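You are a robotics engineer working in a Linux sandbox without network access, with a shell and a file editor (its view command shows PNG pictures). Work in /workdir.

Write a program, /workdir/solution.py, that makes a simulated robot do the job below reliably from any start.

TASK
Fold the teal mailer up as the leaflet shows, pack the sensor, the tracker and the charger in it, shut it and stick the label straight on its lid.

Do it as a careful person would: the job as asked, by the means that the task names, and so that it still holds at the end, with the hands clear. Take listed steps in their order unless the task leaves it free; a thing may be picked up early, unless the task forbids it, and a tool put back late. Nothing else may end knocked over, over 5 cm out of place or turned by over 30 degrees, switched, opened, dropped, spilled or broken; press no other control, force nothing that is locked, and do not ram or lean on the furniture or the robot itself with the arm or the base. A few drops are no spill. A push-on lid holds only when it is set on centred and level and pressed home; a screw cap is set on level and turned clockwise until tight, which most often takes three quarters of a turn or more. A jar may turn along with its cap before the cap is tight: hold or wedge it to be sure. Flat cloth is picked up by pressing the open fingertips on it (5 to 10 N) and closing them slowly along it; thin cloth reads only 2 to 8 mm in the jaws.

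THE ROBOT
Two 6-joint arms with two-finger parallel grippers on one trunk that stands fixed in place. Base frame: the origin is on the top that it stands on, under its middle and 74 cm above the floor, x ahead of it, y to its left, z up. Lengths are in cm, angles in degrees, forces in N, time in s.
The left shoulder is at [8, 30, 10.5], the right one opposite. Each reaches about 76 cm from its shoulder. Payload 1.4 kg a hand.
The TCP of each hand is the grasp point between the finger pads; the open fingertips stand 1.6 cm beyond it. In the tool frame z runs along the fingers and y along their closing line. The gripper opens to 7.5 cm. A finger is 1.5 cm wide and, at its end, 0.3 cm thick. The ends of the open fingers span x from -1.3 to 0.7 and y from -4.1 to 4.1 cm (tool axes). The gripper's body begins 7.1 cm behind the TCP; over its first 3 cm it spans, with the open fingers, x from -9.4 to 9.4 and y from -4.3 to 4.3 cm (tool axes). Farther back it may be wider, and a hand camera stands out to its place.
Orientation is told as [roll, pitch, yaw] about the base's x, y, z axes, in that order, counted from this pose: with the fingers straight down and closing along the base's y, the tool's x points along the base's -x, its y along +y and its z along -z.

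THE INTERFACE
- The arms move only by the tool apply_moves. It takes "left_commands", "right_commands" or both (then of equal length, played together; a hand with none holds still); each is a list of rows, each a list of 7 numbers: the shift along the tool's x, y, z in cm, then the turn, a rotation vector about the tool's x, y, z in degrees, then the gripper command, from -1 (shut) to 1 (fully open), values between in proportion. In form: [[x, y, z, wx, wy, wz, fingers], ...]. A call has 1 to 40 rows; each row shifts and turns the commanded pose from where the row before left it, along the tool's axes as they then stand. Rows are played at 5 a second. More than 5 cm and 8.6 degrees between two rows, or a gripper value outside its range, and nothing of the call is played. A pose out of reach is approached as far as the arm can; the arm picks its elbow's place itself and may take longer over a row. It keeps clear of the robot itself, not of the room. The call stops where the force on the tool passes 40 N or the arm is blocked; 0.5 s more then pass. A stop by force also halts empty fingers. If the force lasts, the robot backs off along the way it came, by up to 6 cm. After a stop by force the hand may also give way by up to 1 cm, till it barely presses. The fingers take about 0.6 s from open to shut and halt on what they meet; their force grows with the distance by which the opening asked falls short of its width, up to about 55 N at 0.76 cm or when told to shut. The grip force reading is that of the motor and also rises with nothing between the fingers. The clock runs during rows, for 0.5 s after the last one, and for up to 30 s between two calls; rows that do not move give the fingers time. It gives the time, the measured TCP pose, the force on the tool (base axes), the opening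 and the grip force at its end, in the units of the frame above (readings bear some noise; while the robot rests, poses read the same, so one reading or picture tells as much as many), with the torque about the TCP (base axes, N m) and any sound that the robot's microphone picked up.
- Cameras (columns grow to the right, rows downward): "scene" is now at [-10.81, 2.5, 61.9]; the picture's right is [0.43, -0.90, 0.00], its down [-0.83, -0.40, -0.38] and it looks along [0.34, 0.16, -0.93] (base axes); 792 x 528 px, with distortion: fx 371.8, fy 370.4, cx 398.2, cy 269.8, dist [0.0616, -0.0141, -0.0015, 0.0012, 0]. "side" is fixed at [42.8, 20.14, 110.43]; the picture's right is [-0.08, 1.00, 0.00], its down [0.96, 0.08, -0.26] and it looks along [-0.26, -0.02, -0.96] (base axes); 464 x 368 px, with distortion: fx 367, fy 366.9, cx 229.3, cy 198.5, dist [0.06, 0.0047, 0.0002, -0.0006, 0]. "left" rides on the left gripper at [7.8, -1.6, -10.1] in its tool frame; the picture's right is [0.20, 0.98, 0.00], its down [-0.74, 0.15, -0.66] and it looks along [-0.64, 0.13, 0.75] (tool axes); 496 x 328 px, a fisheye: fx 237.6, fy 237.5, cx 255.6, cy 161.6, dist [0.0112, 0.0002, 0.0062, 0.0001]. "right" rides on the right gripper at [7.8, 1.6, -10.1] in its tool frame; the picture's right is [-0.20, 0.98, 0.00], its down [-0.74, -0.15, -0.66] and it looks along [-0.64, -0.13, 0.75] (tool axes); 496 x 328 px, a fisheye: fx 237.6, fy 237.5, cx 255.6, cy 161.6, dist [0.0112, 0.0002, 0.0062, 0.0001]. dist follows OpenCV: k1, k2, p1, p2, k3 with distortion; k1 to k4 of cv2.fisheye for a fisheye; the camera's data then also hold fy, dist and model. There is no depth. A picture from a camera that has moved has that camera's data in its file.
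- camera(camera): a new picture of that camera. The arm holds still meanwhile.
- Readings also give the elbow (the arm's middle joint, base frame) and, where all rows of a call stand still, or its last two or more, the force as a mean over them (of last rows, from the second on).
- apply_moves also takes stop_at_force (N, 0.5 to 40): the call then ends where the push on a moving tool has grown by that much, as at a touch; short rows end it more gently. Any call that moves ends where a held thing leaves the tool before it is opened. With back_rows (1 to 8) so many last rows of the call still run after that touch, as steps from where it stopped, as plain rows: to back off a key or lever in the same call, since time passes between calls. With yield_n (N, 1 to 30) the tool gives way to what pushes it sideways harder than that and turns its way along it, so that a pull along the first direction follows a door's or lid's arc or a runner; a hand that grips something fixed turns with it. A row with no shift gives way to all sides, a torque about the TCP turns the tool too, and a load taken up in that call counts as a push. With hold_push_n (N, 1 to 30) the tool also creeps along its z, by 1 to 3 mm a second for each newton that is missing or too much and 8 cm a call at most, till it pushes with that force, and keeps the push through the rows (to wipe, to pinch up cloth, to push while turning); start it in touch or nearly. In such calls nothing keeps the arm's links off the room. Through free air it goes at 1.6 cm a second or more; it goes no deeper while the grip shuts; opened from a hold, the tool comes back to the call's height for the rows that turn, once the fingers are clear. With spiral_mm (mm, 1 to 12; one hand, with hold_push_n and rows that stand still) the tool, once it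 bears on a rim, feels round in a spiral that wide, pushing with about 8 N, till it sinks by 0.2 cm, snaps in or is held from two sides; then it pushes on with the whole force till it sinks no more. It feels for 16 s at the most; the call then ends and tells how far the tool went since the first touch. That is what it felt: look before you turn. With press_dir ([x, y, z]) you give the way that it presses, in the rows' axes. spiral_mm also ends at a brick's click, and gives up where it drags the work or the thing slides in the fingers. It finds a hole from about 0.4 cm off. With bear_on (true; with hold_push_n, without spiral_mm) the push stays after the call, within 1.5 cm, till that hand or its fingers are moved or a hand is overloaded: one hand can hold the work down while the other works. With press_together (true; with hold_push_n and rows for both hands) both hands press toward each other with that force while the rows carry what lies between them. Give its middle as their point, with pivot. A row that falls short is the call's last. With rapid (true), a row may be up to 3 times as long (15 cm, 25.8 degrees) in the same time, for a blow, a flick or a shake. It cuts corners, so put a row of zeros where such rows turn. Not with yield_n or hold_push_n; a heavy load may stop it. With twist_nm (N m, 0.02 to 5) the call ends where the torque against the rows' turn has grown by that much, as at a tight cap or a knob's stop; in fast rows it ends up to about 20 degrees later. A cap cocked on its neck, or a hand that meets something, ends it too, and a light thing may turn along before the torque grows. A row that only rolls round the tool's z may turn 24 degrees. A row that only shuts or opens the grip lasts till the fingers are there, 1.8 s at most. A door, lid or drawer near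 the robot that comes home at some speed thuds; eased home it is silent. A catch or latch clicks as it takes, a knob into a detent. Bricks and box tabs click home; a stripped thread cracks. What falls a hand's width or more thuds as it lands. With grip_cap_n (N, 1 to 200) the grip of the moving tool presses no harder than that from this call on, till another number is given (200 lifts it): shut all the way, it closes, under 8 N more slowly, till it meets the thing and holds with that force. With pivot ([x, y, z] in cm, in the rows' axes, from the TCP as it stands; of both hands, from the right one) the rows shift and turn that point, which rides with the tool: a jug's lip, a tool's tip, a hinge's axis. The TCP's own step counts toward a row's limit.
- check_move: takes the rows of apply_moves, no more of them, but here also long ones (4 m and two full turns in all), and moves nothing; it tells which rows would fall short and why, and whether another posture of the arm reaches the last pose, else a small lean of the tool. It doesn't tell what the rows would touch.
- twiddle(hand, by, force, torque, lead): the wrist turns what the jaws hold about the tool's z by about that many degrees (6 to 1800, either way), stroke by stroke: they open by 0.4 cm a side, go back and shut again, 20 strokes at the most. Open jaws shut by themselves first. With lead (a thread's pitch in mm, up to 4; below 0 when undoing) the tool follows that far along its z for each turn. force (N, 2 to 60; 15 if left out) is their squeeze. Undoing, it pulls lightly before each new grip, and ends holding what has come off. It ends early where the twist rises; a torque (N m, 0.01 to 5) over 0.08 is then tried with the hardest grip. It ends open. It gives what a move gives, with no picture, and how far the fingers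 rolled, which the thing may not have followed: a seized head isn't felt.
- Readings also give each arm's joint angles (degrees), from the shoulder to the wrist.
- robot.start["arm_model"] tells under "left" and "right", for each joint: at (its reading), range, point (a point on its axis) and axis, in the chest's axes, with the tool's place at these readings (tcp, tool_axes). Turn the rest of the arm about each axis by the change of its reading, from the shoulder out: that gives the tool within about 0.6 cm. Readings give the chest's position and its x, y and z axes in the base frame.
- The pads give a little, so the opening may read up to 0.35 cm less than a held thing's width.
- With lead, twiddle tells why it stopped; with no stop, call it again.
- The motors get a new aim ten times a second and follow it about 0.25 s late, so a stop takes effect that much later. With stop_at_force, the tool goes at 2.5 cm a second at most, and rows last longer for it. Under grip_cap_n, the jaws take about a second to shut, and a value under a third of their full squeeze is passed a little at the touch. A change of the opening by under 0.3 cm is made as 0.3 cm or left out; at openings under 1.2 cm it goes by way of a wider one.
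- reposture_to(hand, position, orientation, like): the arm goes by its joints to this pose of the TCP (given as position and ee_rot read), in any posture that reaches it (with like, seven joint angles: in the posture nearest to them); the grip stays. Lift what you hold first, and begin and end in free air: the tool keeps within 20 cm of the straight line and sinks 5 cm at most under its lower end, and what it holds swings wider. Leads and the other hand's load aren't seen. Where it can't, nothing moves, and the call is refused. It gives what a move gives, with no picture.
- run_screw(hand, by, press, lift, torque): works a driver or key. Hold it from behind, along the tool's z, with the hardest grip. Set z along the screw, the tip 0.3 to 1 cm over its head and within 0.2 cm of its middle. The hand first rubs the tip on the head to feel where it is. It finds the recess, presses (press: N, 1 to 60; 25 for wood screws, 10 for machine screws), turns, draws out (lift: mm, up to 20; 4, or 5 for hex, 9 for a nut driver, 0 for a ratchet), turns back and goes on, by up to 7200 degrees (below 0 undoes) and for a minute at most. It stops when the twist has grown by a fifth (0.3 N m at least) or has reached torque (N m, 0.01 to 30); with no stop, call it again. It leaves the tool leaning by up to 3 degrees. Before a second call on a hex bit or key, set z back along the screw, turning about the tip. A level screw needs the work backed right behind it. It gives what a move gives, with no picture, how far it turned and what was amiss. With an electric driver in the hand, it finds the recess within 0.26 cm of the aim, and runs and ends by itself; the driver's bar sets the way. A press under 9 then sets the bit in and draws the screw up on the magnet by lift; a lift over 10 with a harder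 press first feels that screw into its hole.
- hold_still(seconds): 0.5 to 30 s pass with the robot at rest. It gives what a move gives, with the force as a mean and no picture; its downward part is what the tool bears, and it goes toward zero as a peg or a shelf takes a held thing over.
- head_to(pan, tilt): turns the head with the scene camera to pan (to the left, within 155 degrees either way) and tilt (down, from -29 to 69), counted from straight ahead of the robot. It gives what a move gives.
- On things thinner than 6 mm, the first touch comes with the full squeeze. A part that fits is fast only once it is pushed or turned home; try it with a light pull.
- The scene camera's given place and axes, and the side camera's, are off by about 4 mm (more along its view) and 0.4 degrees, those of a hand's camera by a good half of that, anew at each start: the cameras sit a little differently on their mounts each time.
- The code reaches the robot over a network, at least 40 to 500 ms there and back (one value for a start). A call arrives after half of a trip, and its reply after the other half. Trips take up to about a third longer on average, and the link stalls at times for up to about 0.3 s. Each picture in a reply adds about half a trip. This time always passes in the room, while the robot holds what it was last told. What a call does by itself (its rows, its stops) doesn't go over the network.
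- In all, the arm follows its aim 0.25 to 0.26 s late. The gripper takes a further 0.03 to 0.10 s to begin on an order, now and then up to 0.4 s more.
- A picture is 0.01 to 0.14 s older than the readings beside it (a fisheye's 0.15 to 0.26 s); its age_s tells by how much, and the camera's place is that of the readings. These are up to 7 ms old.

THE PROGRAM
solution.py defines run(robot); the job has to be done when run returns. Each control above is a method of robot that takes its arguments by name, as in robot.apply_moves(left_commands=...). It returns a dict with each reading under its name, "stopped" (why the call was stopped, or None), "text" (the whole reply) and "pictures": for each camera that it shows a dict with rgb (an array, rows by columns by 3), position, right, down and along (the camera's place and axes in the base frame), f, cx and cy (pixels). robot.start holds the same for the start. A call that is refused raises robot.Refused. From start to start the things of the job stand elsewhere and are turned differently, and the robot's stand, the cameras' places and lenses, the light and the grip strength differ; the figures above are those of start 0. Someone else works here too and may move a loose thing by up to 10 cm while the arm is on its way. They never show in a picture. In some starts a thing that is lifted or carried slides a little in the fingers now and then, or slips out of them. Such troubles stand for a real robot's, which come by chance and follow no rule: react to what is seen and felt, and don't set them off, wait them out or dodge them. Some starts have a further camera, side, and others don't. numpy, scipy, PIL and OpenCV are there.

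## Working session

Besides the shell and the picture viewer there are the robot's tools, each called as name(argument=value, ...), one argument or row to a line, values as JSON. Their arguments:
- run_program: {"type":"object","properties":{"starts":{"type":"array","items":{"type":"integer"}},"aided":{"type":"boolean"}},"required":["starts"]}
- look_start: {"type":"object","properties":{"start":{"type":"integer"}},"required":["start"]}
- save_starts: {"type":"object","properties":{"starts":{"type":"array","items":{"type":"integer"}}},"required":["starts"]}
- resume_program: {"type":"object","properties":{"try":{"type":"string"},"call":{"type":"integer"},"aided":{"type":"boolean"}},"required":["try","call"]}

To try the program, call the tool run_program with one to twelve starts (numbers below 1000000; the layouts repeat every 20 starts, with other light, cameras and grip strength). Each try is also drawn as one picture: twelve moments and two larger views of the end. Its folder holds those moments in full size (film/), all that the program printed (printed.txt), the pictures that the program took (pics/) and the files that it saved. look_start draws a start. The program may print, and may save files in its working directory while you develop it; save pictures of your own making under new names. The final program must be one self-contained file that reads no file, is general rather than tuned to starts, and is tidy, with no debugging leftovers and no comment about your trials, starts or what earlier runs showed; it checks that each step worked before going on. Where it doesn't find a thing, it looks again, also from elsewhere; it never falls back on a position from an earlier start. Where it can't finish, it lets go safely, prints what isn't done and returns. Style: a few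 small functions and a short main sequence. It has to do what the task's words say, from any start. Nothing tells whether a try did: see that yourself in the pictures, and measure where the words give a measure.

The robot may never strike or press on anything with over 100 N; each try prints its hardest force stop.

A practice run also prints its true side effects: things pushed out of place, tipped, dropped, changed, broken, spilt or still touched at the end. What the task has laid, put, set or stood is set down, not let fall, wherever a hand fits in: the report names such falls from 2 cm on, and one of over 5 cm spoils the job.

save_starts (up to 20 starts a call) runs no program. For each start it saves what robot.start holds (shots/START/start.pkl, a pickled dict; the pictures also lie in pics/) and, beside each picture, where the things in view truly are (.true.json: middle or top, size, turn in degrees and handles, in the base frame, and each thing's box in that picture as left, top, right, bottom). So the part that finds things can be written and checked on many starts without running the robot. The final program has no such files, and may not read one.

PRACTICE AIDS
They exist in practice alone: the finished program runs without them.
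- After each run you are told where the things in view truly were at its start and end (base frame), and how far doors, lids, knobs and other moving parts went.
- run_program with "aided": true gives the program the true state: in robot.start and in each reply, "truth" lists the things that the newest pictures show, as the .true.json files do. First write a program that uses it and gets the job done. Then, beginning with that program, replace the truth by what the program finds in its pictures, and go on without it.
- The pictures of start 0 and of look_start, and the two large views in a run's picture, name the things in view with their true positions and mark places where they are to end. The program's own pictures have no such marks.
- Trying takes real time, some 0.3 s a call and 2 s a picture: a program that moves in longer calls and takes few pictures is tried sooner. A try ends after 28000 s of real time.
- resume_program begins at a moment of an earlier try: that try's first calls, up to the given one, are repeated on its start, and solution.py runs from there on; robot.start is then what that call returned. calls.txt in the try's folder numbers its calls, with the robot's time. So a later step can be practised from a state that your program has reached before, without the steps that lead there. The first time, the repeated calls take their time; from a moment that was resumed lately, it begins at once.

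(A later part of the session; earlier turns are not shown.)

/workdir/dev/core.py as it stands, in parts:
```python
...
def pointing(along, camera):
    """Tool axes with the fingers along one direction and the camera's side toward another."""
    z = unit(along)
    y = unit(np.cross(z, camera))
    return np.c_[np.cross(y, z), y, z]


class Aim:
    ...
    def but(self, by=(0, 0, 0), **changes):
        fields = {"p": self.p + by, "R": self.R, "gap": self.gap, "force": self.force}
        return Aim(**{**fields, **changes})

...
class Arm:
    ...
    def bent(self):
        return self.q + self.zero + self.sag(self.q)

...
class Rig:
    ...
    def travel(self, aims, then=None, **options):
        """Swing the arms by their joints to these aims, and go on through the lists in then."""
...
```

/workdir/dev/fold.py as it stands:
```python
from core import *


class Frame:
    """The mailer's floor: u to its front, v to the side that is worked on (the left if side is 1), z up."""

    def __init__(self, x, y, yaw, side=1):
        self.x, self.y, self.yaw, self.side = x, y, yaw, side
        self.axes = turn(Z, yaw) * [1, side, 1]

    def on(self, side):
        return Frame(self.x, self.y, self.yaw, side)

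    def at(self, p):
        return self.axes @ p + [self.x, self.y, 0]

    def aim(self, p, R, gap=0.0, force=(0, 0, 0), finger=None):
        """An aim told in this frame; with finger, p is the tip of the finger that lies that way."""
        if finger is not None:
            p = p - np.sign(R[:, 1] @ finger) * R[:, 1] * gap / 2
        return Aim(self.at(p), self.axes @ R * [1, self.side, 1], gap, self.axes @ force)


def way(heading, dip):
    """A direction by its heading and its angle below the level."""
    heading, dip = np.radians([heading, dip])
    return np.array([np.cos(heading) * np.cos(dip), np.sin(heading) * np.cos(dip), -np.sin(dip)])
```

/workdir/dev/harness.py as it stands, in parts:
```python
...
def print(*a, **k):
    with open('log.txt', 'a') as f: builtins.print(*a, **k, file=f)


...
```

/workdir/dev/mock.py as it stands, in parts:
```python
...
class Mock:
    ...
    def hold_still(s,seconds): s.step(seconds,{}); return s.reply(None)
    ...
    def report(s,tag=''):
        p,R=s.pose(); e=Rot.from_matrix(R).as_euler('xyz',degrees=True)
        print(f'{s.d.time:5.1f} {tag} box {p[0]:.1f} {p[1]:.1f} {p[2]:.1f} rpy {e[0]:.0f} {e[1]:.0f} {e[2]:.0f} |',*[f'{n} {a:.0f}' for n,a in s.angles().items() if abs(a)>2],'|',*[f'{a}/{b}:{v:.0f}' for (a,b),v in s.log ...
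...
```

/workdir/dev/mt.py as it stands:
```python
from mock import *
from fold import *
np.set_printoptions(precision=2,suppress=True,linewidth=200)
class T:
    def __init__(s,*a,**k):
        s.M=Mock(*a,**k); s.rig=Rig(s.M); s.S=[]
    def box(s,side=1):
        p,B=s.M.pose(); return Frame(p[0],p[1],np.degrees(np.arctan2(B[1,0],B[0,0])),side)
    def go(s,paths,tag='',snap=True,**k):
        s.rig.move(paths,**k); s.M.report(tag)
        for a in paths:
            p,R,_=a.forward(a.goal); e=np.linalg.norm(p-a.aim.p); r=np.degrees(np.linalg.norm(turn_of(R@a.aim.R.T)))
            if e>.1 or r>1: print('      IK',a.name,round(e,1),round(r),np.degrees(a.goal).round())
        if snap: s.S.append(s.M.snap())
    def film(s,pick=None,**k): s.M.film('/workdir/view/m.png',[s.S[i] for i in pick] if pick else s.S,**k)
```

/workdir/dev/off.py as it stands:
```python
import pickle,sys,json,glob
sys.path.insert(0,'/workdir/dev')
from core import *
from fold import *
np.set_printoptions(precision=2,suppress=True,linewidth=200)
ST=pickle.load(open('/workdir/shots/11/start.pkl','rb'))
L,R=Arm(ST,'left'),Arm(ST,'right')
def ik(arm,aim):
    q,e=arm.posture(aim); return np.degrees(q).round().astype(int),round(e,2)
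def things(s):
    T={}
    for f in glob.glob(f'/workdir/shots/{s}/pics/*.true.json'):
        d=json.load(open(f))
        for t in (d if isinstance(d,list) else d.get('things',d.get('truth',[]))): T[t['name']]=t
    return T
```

```bash
cd /workdir/dev
cat > t8.py <<'E'
from off import *
for cy,yaw in((-2,-100),(-6,-100),(-2,-92)):
  b=Frame(29.5,cy,yaw); print(cy,yaw,b.at((-29,4,0)).round())
  for dip in(30,40,50):
    print('  dip',dip,*[f"{hd}:{ik(L,b.aim((-29.5,5,-1.5),pointing(way(hd,dip),way(hd-90,0))))[1]}" for hd in(0,10,20,30,45)], '|',*[f"{hd}:{ik(L,b.aim((-10,3,2),pointing(way(hd,dip),way(hd-90,0))))[1]}" for hd in(0,10,20)],'|',*[f"{hd}:{ik(L,b.aim((-1.5,3,3),pointing(way(hd,dip),way(hd-90,0))))[1]}" for hd in(0,10,20)], ik(L,b.aim((-29.5,5,-1.5),pointing(way(20,dip),way(-70,0))))[0])
  print(ik(R,b.aim((2.8,-4,.3),pointing(way(90,80)-.08*X,-Y))))
E
python3 t8.py
```

```text
-2 -100 [38. 26.  0.]
  dip 30 0:0.03 10:0.0 20:0.0 30:0.0 45:0.0 | 0:0.0 10:0.0 20:0.0 | 0:0.0 10:0.0 20:0.0 [-20  41 101  54  31 -19]
  dip 40 0:0.0 10:0.0 20:0.0 30:0.0 45:0.0 | 0:0.0 10:0.0 20:0.0 | 0:0.0 10:0.0 20:0.0 [-17  35 103  49  40 -11]
  dip 50 0:0.0 10:0.0 20:0.0 30:0.0 45:0.0 | 0:0.0 10:0.0 20:0.0 | 0:0.0 10:0.0 20:0.0 [-13  31 105  47  50  -4]
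(array([ 51,  11, 116,  44,  96,  61]), np.float64(0.0))
-6 -100 [38. 22.  0.]
  dip 30 0:0.0 10:0.0 20:0.0 30:0.0 45:0.0 | 0:0.0 10:0.0 20:0.0 | 0:0.0 10:0.0 20:0.0 [-14  37 108  41  30  -7]
  dip 40 0:0.0 10:0.0 20:0.0 30:0.0 45:0.0 | 0:0.0 10:0.0 20:0.0 | 0:0.0 10:0.0 20:0.0 [-11  32 109  40  40  -1]
  dip 50 0:0.0 10:0.0 20:0.0 30:0.0 45:0.0 | 0:0.0 10:0.0 20:0.0 | 0:0.0 10:0.0 20:0.0 [ -7  28 109  40  50   4]
(array([ 46,   5, 124,  42,  96,  56]), np.float64(0.0))
-2 -92 [35. 27.  0.]
  dip 30 0:0.0 10:0.0 20:0.0 30:0.0 45:0.0 | 0:0.0 10:0.0 20:0.0 | 0:0.0 10:0.0 20:0.0 [-25  32 118  43  31 -15]
  dip 40 0:0.0 10:0.0 20:0.0 30:0.0 45:0.0 | 0:0.0 10:0.01 20:0.0 | 0:0.0 10:0.0 20:0.0 [-22  25 120  40  40  -6]
  dip 50 0:0.0 10:0.0 20:0.0 30:0.0 45:0.0 | 0:0.0 10:0.0 20:0.0 | 0:0.0 10:0.0 20:0.0 [-18  21 120  39  50   0]
(array([ 49,  11, 117,  43,  95,  51]), np.float64(0.0))
```

```bash
cd /workdir/dev; cat > t9.py <<'E'
from mt import *
t=T(29.5,-2,-100,angles={'front':88,'fear':-20}); rig=t.rig; L,R=rig.left,rig.right
b=t.box(1)
def plow(u,v,z,dip=35,f=(0,0,0)): return b.aim((u,v,z),pointing(way(5,dip),-Y),0,f)
def arc(a,f,dip,off=.5,r=5.2):
    out,up=way(180,-a),way(180,-a-90); p=np.array([-5.65,2,.15])+r*out-off*up
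    return plow(*p,dip,f*up)
h=b.aim((2.8,-3,.3),pointing(way(90,85)-.08*X,-Y))
rig.travel({R:h.but(by=10*Z),L:plow(-33,5,5)},then={R:[h.but(by=2*Z)],L:[plow(-32,5,-1.5)]}); t.M.report('near')
t.go({R:[h,h.but(force=-20*Z)]},'hold',speed=8,snap=False)
t.go({L:[plow(-27,5,-1.5),plow(-25,5,1.5)]},'in',speed=8)
t.go({L:[plow(-18,4,2.5)]},'18',speed=8)
t.go({L:[plow(-13,3,3)]},'13',speed=8)
t.go({L:[arc(45,2,35),arc(60,3,35)]},'60',speed=8)
t.go({L:[arc(a,f,35) for a,f in((75,3),(90,4))]},'90',speed=8)
t.go({L:[arc(a,f,d) for a,f,d in((105,5,37),(120,6,39))]},'120',speed=8)
t.go({L:[arc(a,f,d,.3) for a,f,d in((135,9,40),(146,16,40))]},'146',speed=4,rest=1)
t.M.hold_still(4)
t.go({L:[arc(a,f,38) for a,f in((130,4),(105,1),(85,0))]+[plow(-16,3,5)]},'back',speed=8)
t.film(views=((-10,12),),centre=(30,8,7),scale=7)
E
time python3 t9.py
```

```text
  3.2 near box 29.5 -2.0 0.2 rpy -0 0 -100 | front 88 fear+ -20 fear- -20 |
  4.6 hold box 29.5 -2.0 0.1 rpy -0 0 -100 | front 88 fear+ -20 fear- -20 | R.finger/floor:19
  6.6 in box 29.5 -2.1 0.1 rpy 0 -0 -100 | front 88 back 15 lid 5 tuck -50 fear+ -20 fear- -20 | R.finger/floor:22 L.finger/tuck:7
  8.2 18 box 29.5 -2.1 0.1 rpy -0 -0 -100 | front 88 back 35 lid 12 tuck -82 fear+ -20 fear- -20 | L.finger/tuck:5 R.finger/floor:22 L.rail/tuck:3
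  9.6 13 box 29.5 -2.2 0.2 rpy 0 -0 -100 | front 88 back 55 lid 2 tuck -119 fear+ -20 fear- -20 | L.rail/tuck:13 R.finger/floor:22 L.finger/tuck:10
 11.0 60 box 29.4 -2.4 0.1 rpy -0 0 -100 | front 88 back 71 lid 10 tuck -133 fear+ -20 fear- -20 | L.rail/tuck:9 R.finger/floor:32
 12.0 90 box 29.4 -2.4 0.2 rpy -0 0 -100 | front 88 back 90 lid 6 tuck -71 fear+ -20 fear- -20 | L.rail/tuck:3 R.finger/floor:28 L.finger/lid:2
 13.0 120 box 29.4 -2.5 0.2 rpy -0 0 -100 | front 88 back 114 lid -30 tuck -70 fear+ -20 fear- -20 | L.finger/lid:7 R.finger/floor:20 R.w2/tuck:2 R.w2/lid:4 L.finger/back:8
 14.6 146 box 29.3 -2.9 0.2 rpy -0 0 -102 | front 88 back 144 lid -67 tuck -70 fear+ -20 bear+ -18 outer+ -2 fear- -20 bear- -18 | L.finger/back:14 R.w2/lid:1 R.finger/floor:76 R.w2/tuck:2 R.rail/lid:6
 21.6 back box 29.0 -4.4 0.1 rpy 0 -0 -105 | front 88 back 124 lid -45 tuck -75 fear+ -20 fear- -20 | L.finger/back:20 R.rail/lid:11 R.finger/floor:114 R.w2/tuck:7
real	0m2.806s
user	0m2.746s
sys	0m0.109s
```

View /workdir/view/m.png

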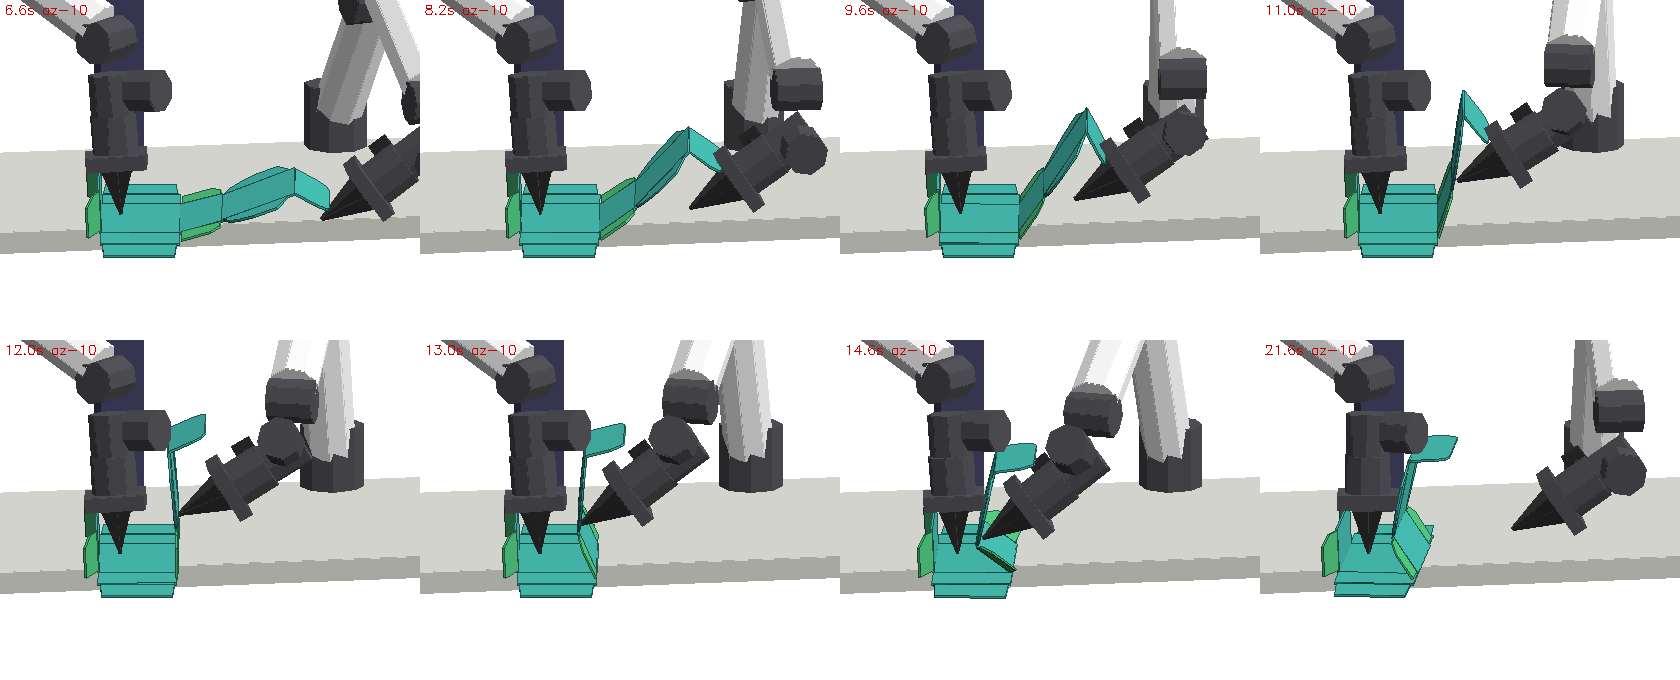

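```bash
cd /workdir/dev; cat > t9.py <<'E'
from mt import *
t=T(29.5,-2,-100,angles={'front':88,'fear':-20}); rig=t.rig; L,R=rig.left,rig.right
b=t.box(1)
def plow(u,v,z,dip=35,hd=5,f=(0,0,0)): return b.aim((u,v,z),pointing(way(hd,dip),-Y),0,f)
def arc(a,f,dip,hd=5,off=.5,r=5.0):
    out,up=way(180,-a),way(180,-a-90); p=np.array([-5.65,1,.15])+r*out-off*up
    return plow(*p,dip,hd,f*up)
h=b.aim((2.3,-1,.3),pointing(way(180,87),-Y),7.5,finger=-X)
rig.travel({R:h.but(by=10*Z),L:plow(-33,6,5,33,20)},then={R:[h.but(by=2*Z)],L:[plow(-32,6,-1,33,20)]}); t.M.report('near')
t.go({R:[h,h.but(force=-28*Z)]},'hold',speed=8,snap=False)
t.go({L:[plow(-28,6,-1.5,33,20),plow(-27,6,0,32,20),plow(-25.5,5.5,4,20,25)]},'in',speed=8)
t.go({L:[plow(-22,5,8.5,10,30)]},'22',speed=8)
t.go({L:[plow(-17,4,9.5,8,30)]},'17',speed=8)
t.go({L:[plow(-12.5,3,8,12,25),plow(-9.5,2,5.5,22,15)]},'9',speed=8)
t.go({L:[arc(a,f,d) for a,f,d in((75,3,32),(90,4,35))]},'90',speed=8)
t.go({L:[arc(a,f,d) for a,f,d in((105,5,39),(120,6,43))]},'120',speed=8)
t.go({L:[arc(a,f,d,off=.3) for a,f,d in((135,9,46),(146,16,48))]},'146',speed=4,rest=1)
t.M.hold_still(4)
t.go({L:[arc(a,f,42) for a,f in((130,4),(105,1),(85,0))]+[plow(-16,3,5)]},'back',speed=8)
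t.film(views=((-10,12),),centre=(30,8,7),scale=7)
E
time python3 t9.py
```

```text
  4.6 near box 29.5 -2.0 0.2 rpy -0 0 -100 | front 88 fear+ -20 fear- -20 |
  6.0 hold box 29.5 -2.0 0.2 rpy -0 0 -100 | front 88 fear+ -20 fear- -20 | R.finger/table:36
  8.2 in box 28.7 -3.9 0.2 rpy 0 1 -100 | front 88 back 6 lid 7 tuck 3 fear+ -20 fear- -20 | R.finger/table:35 L.finger/tuck:1
  9.6 22 box 28.0 -5.4 0.2 rpy 0 1 -100 | front 88 back 13 lid 13 tuck 4 fear+ -20 fear- -20 | R.finger/table:33 L.finger/tuck:1 R.finger/floor:1
 11.0 17 box 27.9 -5.7 0.2 rpy 0 0 -100 | front 88 back 20 lid 18 fear+ -20 fear- -20 | R.finger/table:36 L.finger/tuck:1 R.finger/floor:1 R.finger/front:1
 13.0 9 box 27.9 -5.7 0.2 rpy -0 1 -100 | front 88 back 31 lid 21 fear+ -20 fear- -20 | R.finger/table:37 L.finger/tuck:1 R.finger/floor:2 R.finger/front:3 L.finger/lid:3 L.rail/tuck:3
 14.2 90 box 27.9 -5.7 0.2 rpy -0 1 -100 | front 88 back 58 lid 4 fear+ -20 fear- -20 | R.finger/table:37 L.rail/tuck:1 R.finger/floor:3 R.finger/front:3 L.rail/lid:2 L.finger/lid:3
 15.2 120 box 27.9 -5.7 0.2 rpy -0 0 -100 | front 88 back 74 fear+ -20 fear- -20 | R.finger/table:34 L.finger/lid:16 R.finger/front:4 L.rail/lid:0 R.finger/floor:0 L.finger/back:18
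 16.8 146 box 27.8 -5.7 0.2 rpy -0 0 -99 | front 88 back 79 lid 12 fear+ -20 fear- -20 | R.finger/table:34 L.finger/back:12 R.finger/front:13 L.rail/lid:3
 24.0 back box 27.8 -5.7 0.2 rpy -0 -0 -100 | front 88 back 39 lid -3 fear+ -20 fear- -20 | R.finger/table:37 L.rail/lid:3 L.finger/back:9 R.finger/front:5 R.finger/floor:15 L.rail/tuck:1
real	0m2.918s
user	0m3.030s
sys	0m0.084s
```

View /workdir/view/m.png

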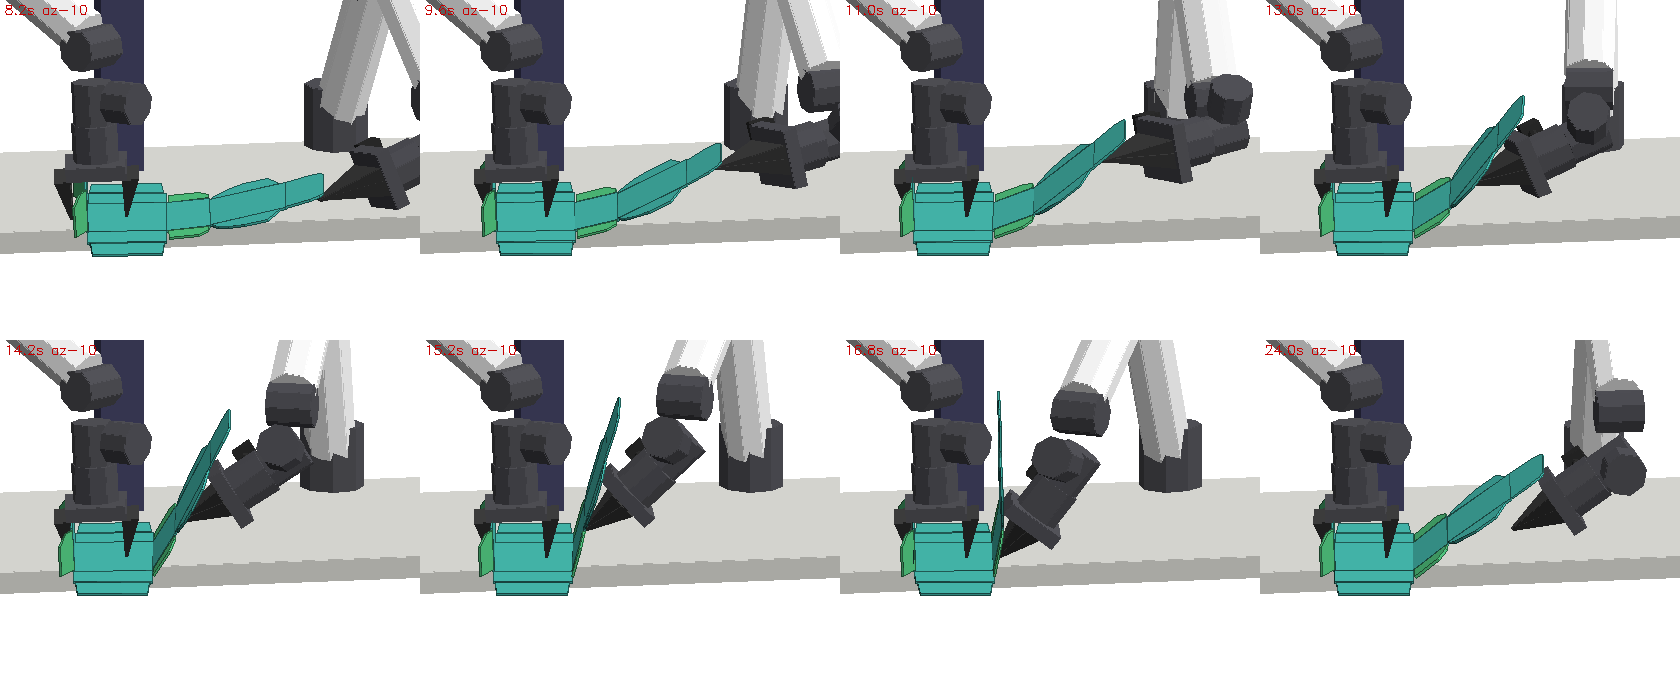

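```bash
cd /workdir; ls; ls dev
```

```text
dev
pics
runs
shots
solution.py
start0
view
allv.pkl
build.sh
calib.pkl
core.py
dbg.py
exp.py
flat.py
fold.py
geo.py
harness.py
kin.py
lib0.py
mock.py
montage.py
mt.py
off.py
pr.sh
see.py
steps.py
sysid.py
t1.py
t2.py
t3.py
t4.py
t5.py
t6.py
t7.py
t8.py
t9.py
tc.py
te.py
tm.py
tv.py
```

```bash
cd /workdir/dev; cat core.py fold.py
```

```text
import cv2
import numpy as np
from scipy.ndimage import map_coordinates
from scipy.optimize import least_squares
from scipy.spatial.transform import Rotation

X, Y, Z = np.eye(3)
DOWN = np.diag([-1.0, 1.0, -1.0])
TIP = np.array([-0.15, 0.0, 1.6])
JOINTS = [0, 1, 3, 4, 5, 6]
STIFFNESS = np.array([80.0, 80.0, 80.0, 10.0, 10.0, 10.0])
FRICTION = np.radians([0.45, 0.85, 0.95, 0.8, 0.85, 0.8])
SAG = np.radians([0, 0.003, 0.008, 0.04, 0.075, 0.02])
OPEN = 7.5
HULL = np.array([(x, y * s, z) for s in (-1, 1) for x, y, z in
                 [(9.4, 2.9, -11.3), (9.4, 2.9, -14.1), (6.5, 2.9, -11.3), (-9.4, 4.3, -7.2), (0.8, 4.3, -7.2),
                  (-9.4, 4.3, -9.2), (-7.7, 3.3, -19.0), (-1.1, 3.3, -19.0)]])


class Stuck(Exception):
    """A step could not be done."""


def unit(v):
    v = np.asarray(v, float)
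    return v / np.linalg.norm(v)


def spin(w):
    return cv2.Rodrigues(np.asarray(w, float))[0]


def turn(axis, degrees):
    return spin(unit(axis) * np.radians(degrees))


def turn_of(R):
    return cv2.Rodrigues(R)[0].ravel()


def hand(yaw, tilt=0.0, roll=0.0):
    """Tool axes: heading, fingers tilted toward the heading, then leaned to its left."""
    return turn(Z, yaw) @ turn(X, roll) @ turn(Y, -tilt) @ DOWN


def pointing(along, camera):
    """Tool axes with the fingers along one direction and the camera's side toward another."""
    z = unit(along)
    y = unit(np.cross(z, camera))
    return np.c_[np.cross(y, z), y, z]


class Aim:
    """Where the fingertips should be, with the opening and the force they should exert."""

    def __init__(self, p, R, gap=0.0, force=(0, 0, 0)):
        self.p, self.R, self.gap, self.force = np.asarray(p, float), R, gap, np.asarray(force, float)

    def but(self, by=(0, 0, 0), **changes):
        fields = {"p": self.p + by, "R": self.R, "gap": self.gap, "force": self.force}
        return Aim(**{**fields, **changes})

    def toward(self, other, t):
        R = spin(turn_of(other.R @ self.R.T) * t) @ self.R
        return Aim(self.p + (other.p - self.p) * t, R, self.gap + (other.gap - self.gap) * t,
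                   self.force + (other.force - self.force) * t)


class Arm:
    """Kinematics of one arm, with the joint zero errors and the friction of its soft joints."""

    def __init__(self, start, name):
        model, chest = start["arm_model"][name], np.array([0.0, 0.0, 10.5])
        self.name = name
        self.home = np.radians(model["at"])[JOINTS]
        self.limits = np.radians(model["range"])[JOINTS]
        self.points = np.array(model["point"])[JOINTS] + chest
        self.axes = np.array([unit(model["axis"][j]) for j in JOINTS])
        self.tool = Rotation.from_matrix(np.array(model["tool_axes"]).T).as_matrix()
        self.tip = np.array(model["tcp"]) + chest + self.tool @ TIP
        self.zero, self.mount, self.base = np.zeros(6), np.zeros(6), np.zeros(3)
        self.trim = np.zeros(6)
        self.way = np.zeros(6)
        self.read(start)
        self.resync()

    def forward(self, q):
        R, t, points, axes = np.eye(3), np.zeros(3), [], []
        for point, axis, angle in zip(self.points, self.axes, q - self.home):
            points.append(R @ point + t)
            axes.append(R @ axis)
            step = spin(axis * angle)
            t, R = t + R @ (point - step @ point), R @ step
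        p, axes = R @ self.tip + t, np.array(axes)
        return p, R @ self.tool, np.vstack([np.cross(axes, p - np.array(points)).T, 15 * axes.T])

    def inverse(self, p, R, q, margin=0.0):
        low, high = (self.limits + self.zero[:, None] + np.radians([margin, -margin])).T
        for _ in range(60):
            at, axes, jacobian = self.forward(q)
            error = np.r_[p - at, 15 * turn_of(R @ axes.T)]
            if np.linalg.norm(error) < 0.005:
                break
            weight = np.array([1, 1, 1, 0.3, 0.3, 0.3])
            free = np.ones(6)
            for _ in range(2):
                J = jacobian * weight[:, None] * free
                step = J.T @ np.linalg.solve(J @ J.T + 0.05 * np.eye(6), error * weight)
                free = free * ~(((q <= low) & (step < 0)) | ((q >= high) & (step > 0)))
            if np.abs(step).max() < 1e-4:
                break
            q = np.clip(q + step * min(1, 0.3 / np.abs(step).max()), low, high)
        return q, np.linalg.norm(error)

    def read(self, reply):
        self.q = np.radians(reply[self.name + "_joint angles"])[JOINTS]
        R = Rotation.from_euler("xyz", reply[self.name + "_ee_rot"], degrees=True).as_matrix() @ DOWN
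        self.told = (np.array(reply[self.name + "_position"]) + R @ TIP, R)
        self.gap = reply[self.name + "_gripper_width"]
        self.force = np.array(reply[self.name + "_ft_force"])

    def sag(self, q):
        """How far the weight of the hand bends each joint beyond what its motor reads."""
        _, R, jacobian = self.forward(q)
        return -SAG * (jacobian[2] + np.cross(-11 * R[:, 2], Z) @ jacobian[3:] / 15)

    def bent(self):
        return self.q + self.zero + self.sag(self.q)

    def pose(self):
        p, R, _ = self.forward(self.bent())
        return p + self.base, R

    def solve(self, aim, margin=1.5):
        return self.inverse(aim.p - self.base, aim.R, self.goal, margin)

    def posture(self, aim, margin=3.0):
        """Joint angles for an aim, wherever the arm is now, and by how much they miss it."""
        seed = self.home.copy()
        seed[0] = self.axes[0, 2] * np.arctan2(*(aim.p - 12 * aim.R[:, 2] - self.points[0])[1::-1])
        seed[5] -= self.axes[5] @ self.tool[:, 2] * turn_of(aim.R.T @ self.forward(seed)[1])[2]
        return self.inverse(aim.p - self.base, aim.R, seed, margin)

    def reaches(self, aims):
        """Whether the hand gets to each aim, clear of the table, the mast and its own shoulder."""
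        for aim in aims:
            hull = aim.p + HULL @ aim.R.T
            mast, shoulder = (np.linalg.norm((hull - post)[:, :2], axis=1).min() for post in (0, self.points[0]))
            if hull[:, 2].min() < 0.7 or mast < 6 or shoulder < 9 or self.posture(aim)[1] > 0.1:
                return False
        return True

    def resync(self):
        self.sent, self.goal = self.told, self.bent()
        self.aim = Aim(*self.pose(), gap=self.aim.gap if hasattr(self, "aim") else OPEN)

    def command(self, aim):
        """The pose to send so that the hand comes to lie at the aim and exerts its force."""
        goal, self.miss = self.solve(aim)
        self.worst = max(getattr(self, 'worst', 0), self.miss)
        self.way = np.clip(self.way + (goal - self.goal) / np.radians(0.15), -1, 1)
        self.goal, self.aim = goal, aim
        load = self.forward(goal)[2][:3].T @ aim.force / 100 / STIFFNESS
        q = goal - self.zero - self.sag(goal) + self.way * FRICTION + self.trim + load
        return self.forward(np.clip(q, *(self.limits + np.radians([0.3, -0.3])).T))[:2]

    def rows(self, pose, count):
        (p0, R0), (p1, R1) = self.sent, pose
        shift, w = (p1 - R1 @ TIP - p0 + R0 @ TIP) / count, turn_of(R0.T @ R1) / count
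        self.sent = pose
        grip = float(np.clip(2 * self.aim.gap / OPEN - 1, -1, 1))
        return [[*map(float, (R0 @ spin(w * k)).T @ shift), *map(float, np.degrees(w)), grip] for k in range(count)]


def steps(a, b, stride, swing):
    return int(np.ceil(max(1e-6, np.linalg.norm(a[0] - b[0]) / stride, np.degrees(np.linalg.norm(turn_of(a[1].T @ b[1]))) / swing)))


class Rig:
    """Both arms and the cameras."""

    def __init__(self, robot):
        self.robot = robot
        self.left, self.right = Arm(robot.start, "left"), Arm(robot.start, "right")
        self.reply = robot.start

    def take(self, reply):
        """Note a reply's readings; False if the call was cut short."""
        self.reply = reply
        cut = bool(reply["stopped"]) or any("out of reach" in name for name in reply)
        for arm in (self.left, self.right):
            arm.read(reply)
            if cut:
                arm.resync()
        return not cut

    def move(self, paths, speed=15.0, rest=0, **options):
        """Lead each arm through its list of aims, in step with the other, at speed cm/s."""
        paths = {arm: path if isinstance(path, list) else [path] for arm, path in paths.items()}
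        rows = {arm: [] for arm in paths}
        for k in range(max(map(len, paths.values()))):
            legs = {arm: (arm.aim, path[min(k, len(path) - 1)]) for arm, path in paths.items()}
            count = max(steps((a.p, a.R), (b.p, b.R), speed / 5, 7.0) for a, b in legs.values())
            for i in range(1, count + 1):
                poses = {arm: arm.command(a.toward(b, i / count)) for arm, (a, b) in legs.items()}
                split = max(steps(arm.sent, pose, 4.6, 8.5) for arm, pose in poses.items())
                for arm, pose in poses.items():
                    rows[arm] += arm.rows(pose, split)
        for arm in paths:
            if arm.worst > 0.3: print('     ? IK', arm.name, round(arm.worst, 1), np.degrees(arm.goal).round())
            arm.worst = 0
            rows[arm] += [[0.0] * 6 + [rows[arm][-1][6]]] * rest
        for first in range(0, max(map(len, rows.values())), 40):
            chunk = {arm.name + "_commands": part[first:first + 40] for arm, part in rows.items()}
            if not self.take(self.robot.apply_moves(**chunk, **options)):
                return False
        return True

    def travel(self, aims, then=None, **options):
        """Swing the arms by their joints to these aims, and go on through the lists in then."""
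        ends = {arm: arm.posture(aim)[0] for arm, aim in aims.items()}
        count = int(max(np.degrees(np.abs(q - arm.goal)).max() for arm, q in ends.items()) / 7) + 1
        paths = {}
        for arm, q in ends.items():
            poses = [arm.forward(between) for between in np.linspace(arm.goal, q, count + 1)[1:]]
            paths[arm] = [Aim(p + arm.base, R, aims[arm].gap) for p, R, _ in poses] + (then or {}).get(arm, [])
        return self.move(paths, **{"speed": 20, **options})

    def settle(self, arms, tolerance=0.2, tries=3):
        """In free air, trim the commands until the joints stand at their goals."""
        for _ in range(tries):
            off = [arm for arm in arms if np.linalg.norm(arm.forward(arm.bent())[0] - arm.forward(arm.goal)[0]) > tolerance]
            if not off:
                return
            for arm in off:
                error = arm.goal - arm.bent()
                short = (error * arm.way > 0) | (np.abs(error) < np.radians(0.15))
                arm.trim = np.clip(arm.trim + np.where(short, error, 0.5 * error), -0.02, 0.02)
                arm.way = np.where(short, arm.way, np.sign(error))
            self.move({arm: arm.aim for arm in off}, rest=1)

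    def picture(self, name):
        self.shot = self.robot.camera(camera=name)
        return self.shot["pictures"][name]
from core import *


class Frame:
    """The mailer's floor: u to its front, v to the side that is worked on (the left if side is 1), z up."""

    def __init__(self, x, y, yaw, side=1):
        self.x, self.y, self.yaw, self.side = x, y, yaw, side
        self.axes = turn(Z, yaw) * [1, side, 1]

    def on(self, side):
        return Frame(self.x, self.y, self.yaw, side)

    def at(self, p):
        return self.axes @ p + [self.x, self.y, 0]

    def aim(self, p, R, gap=0.0, force=(0, 0, 0), finger=None):
        """An aim told in this frame; with finger, p is the tip of the finger that lies that way."""
        if finger is not None:
            p = p - np.sign(R[:, 1] @ finger) * R[:, 1] * gap / 2
        return Aim(self.at(p), self.axes @ R * [1, self.side, 1], gap, self.axes @ force)


def way(heading, dip):
    """A direction by its heading and its angle below the level."""
    heading, dip = np.radians([heading, dip])
    return np.array([np.cos(heading) * np.cos(dip), np.sin(heading) * np.cos(dip), -np.sin(dip)])
```

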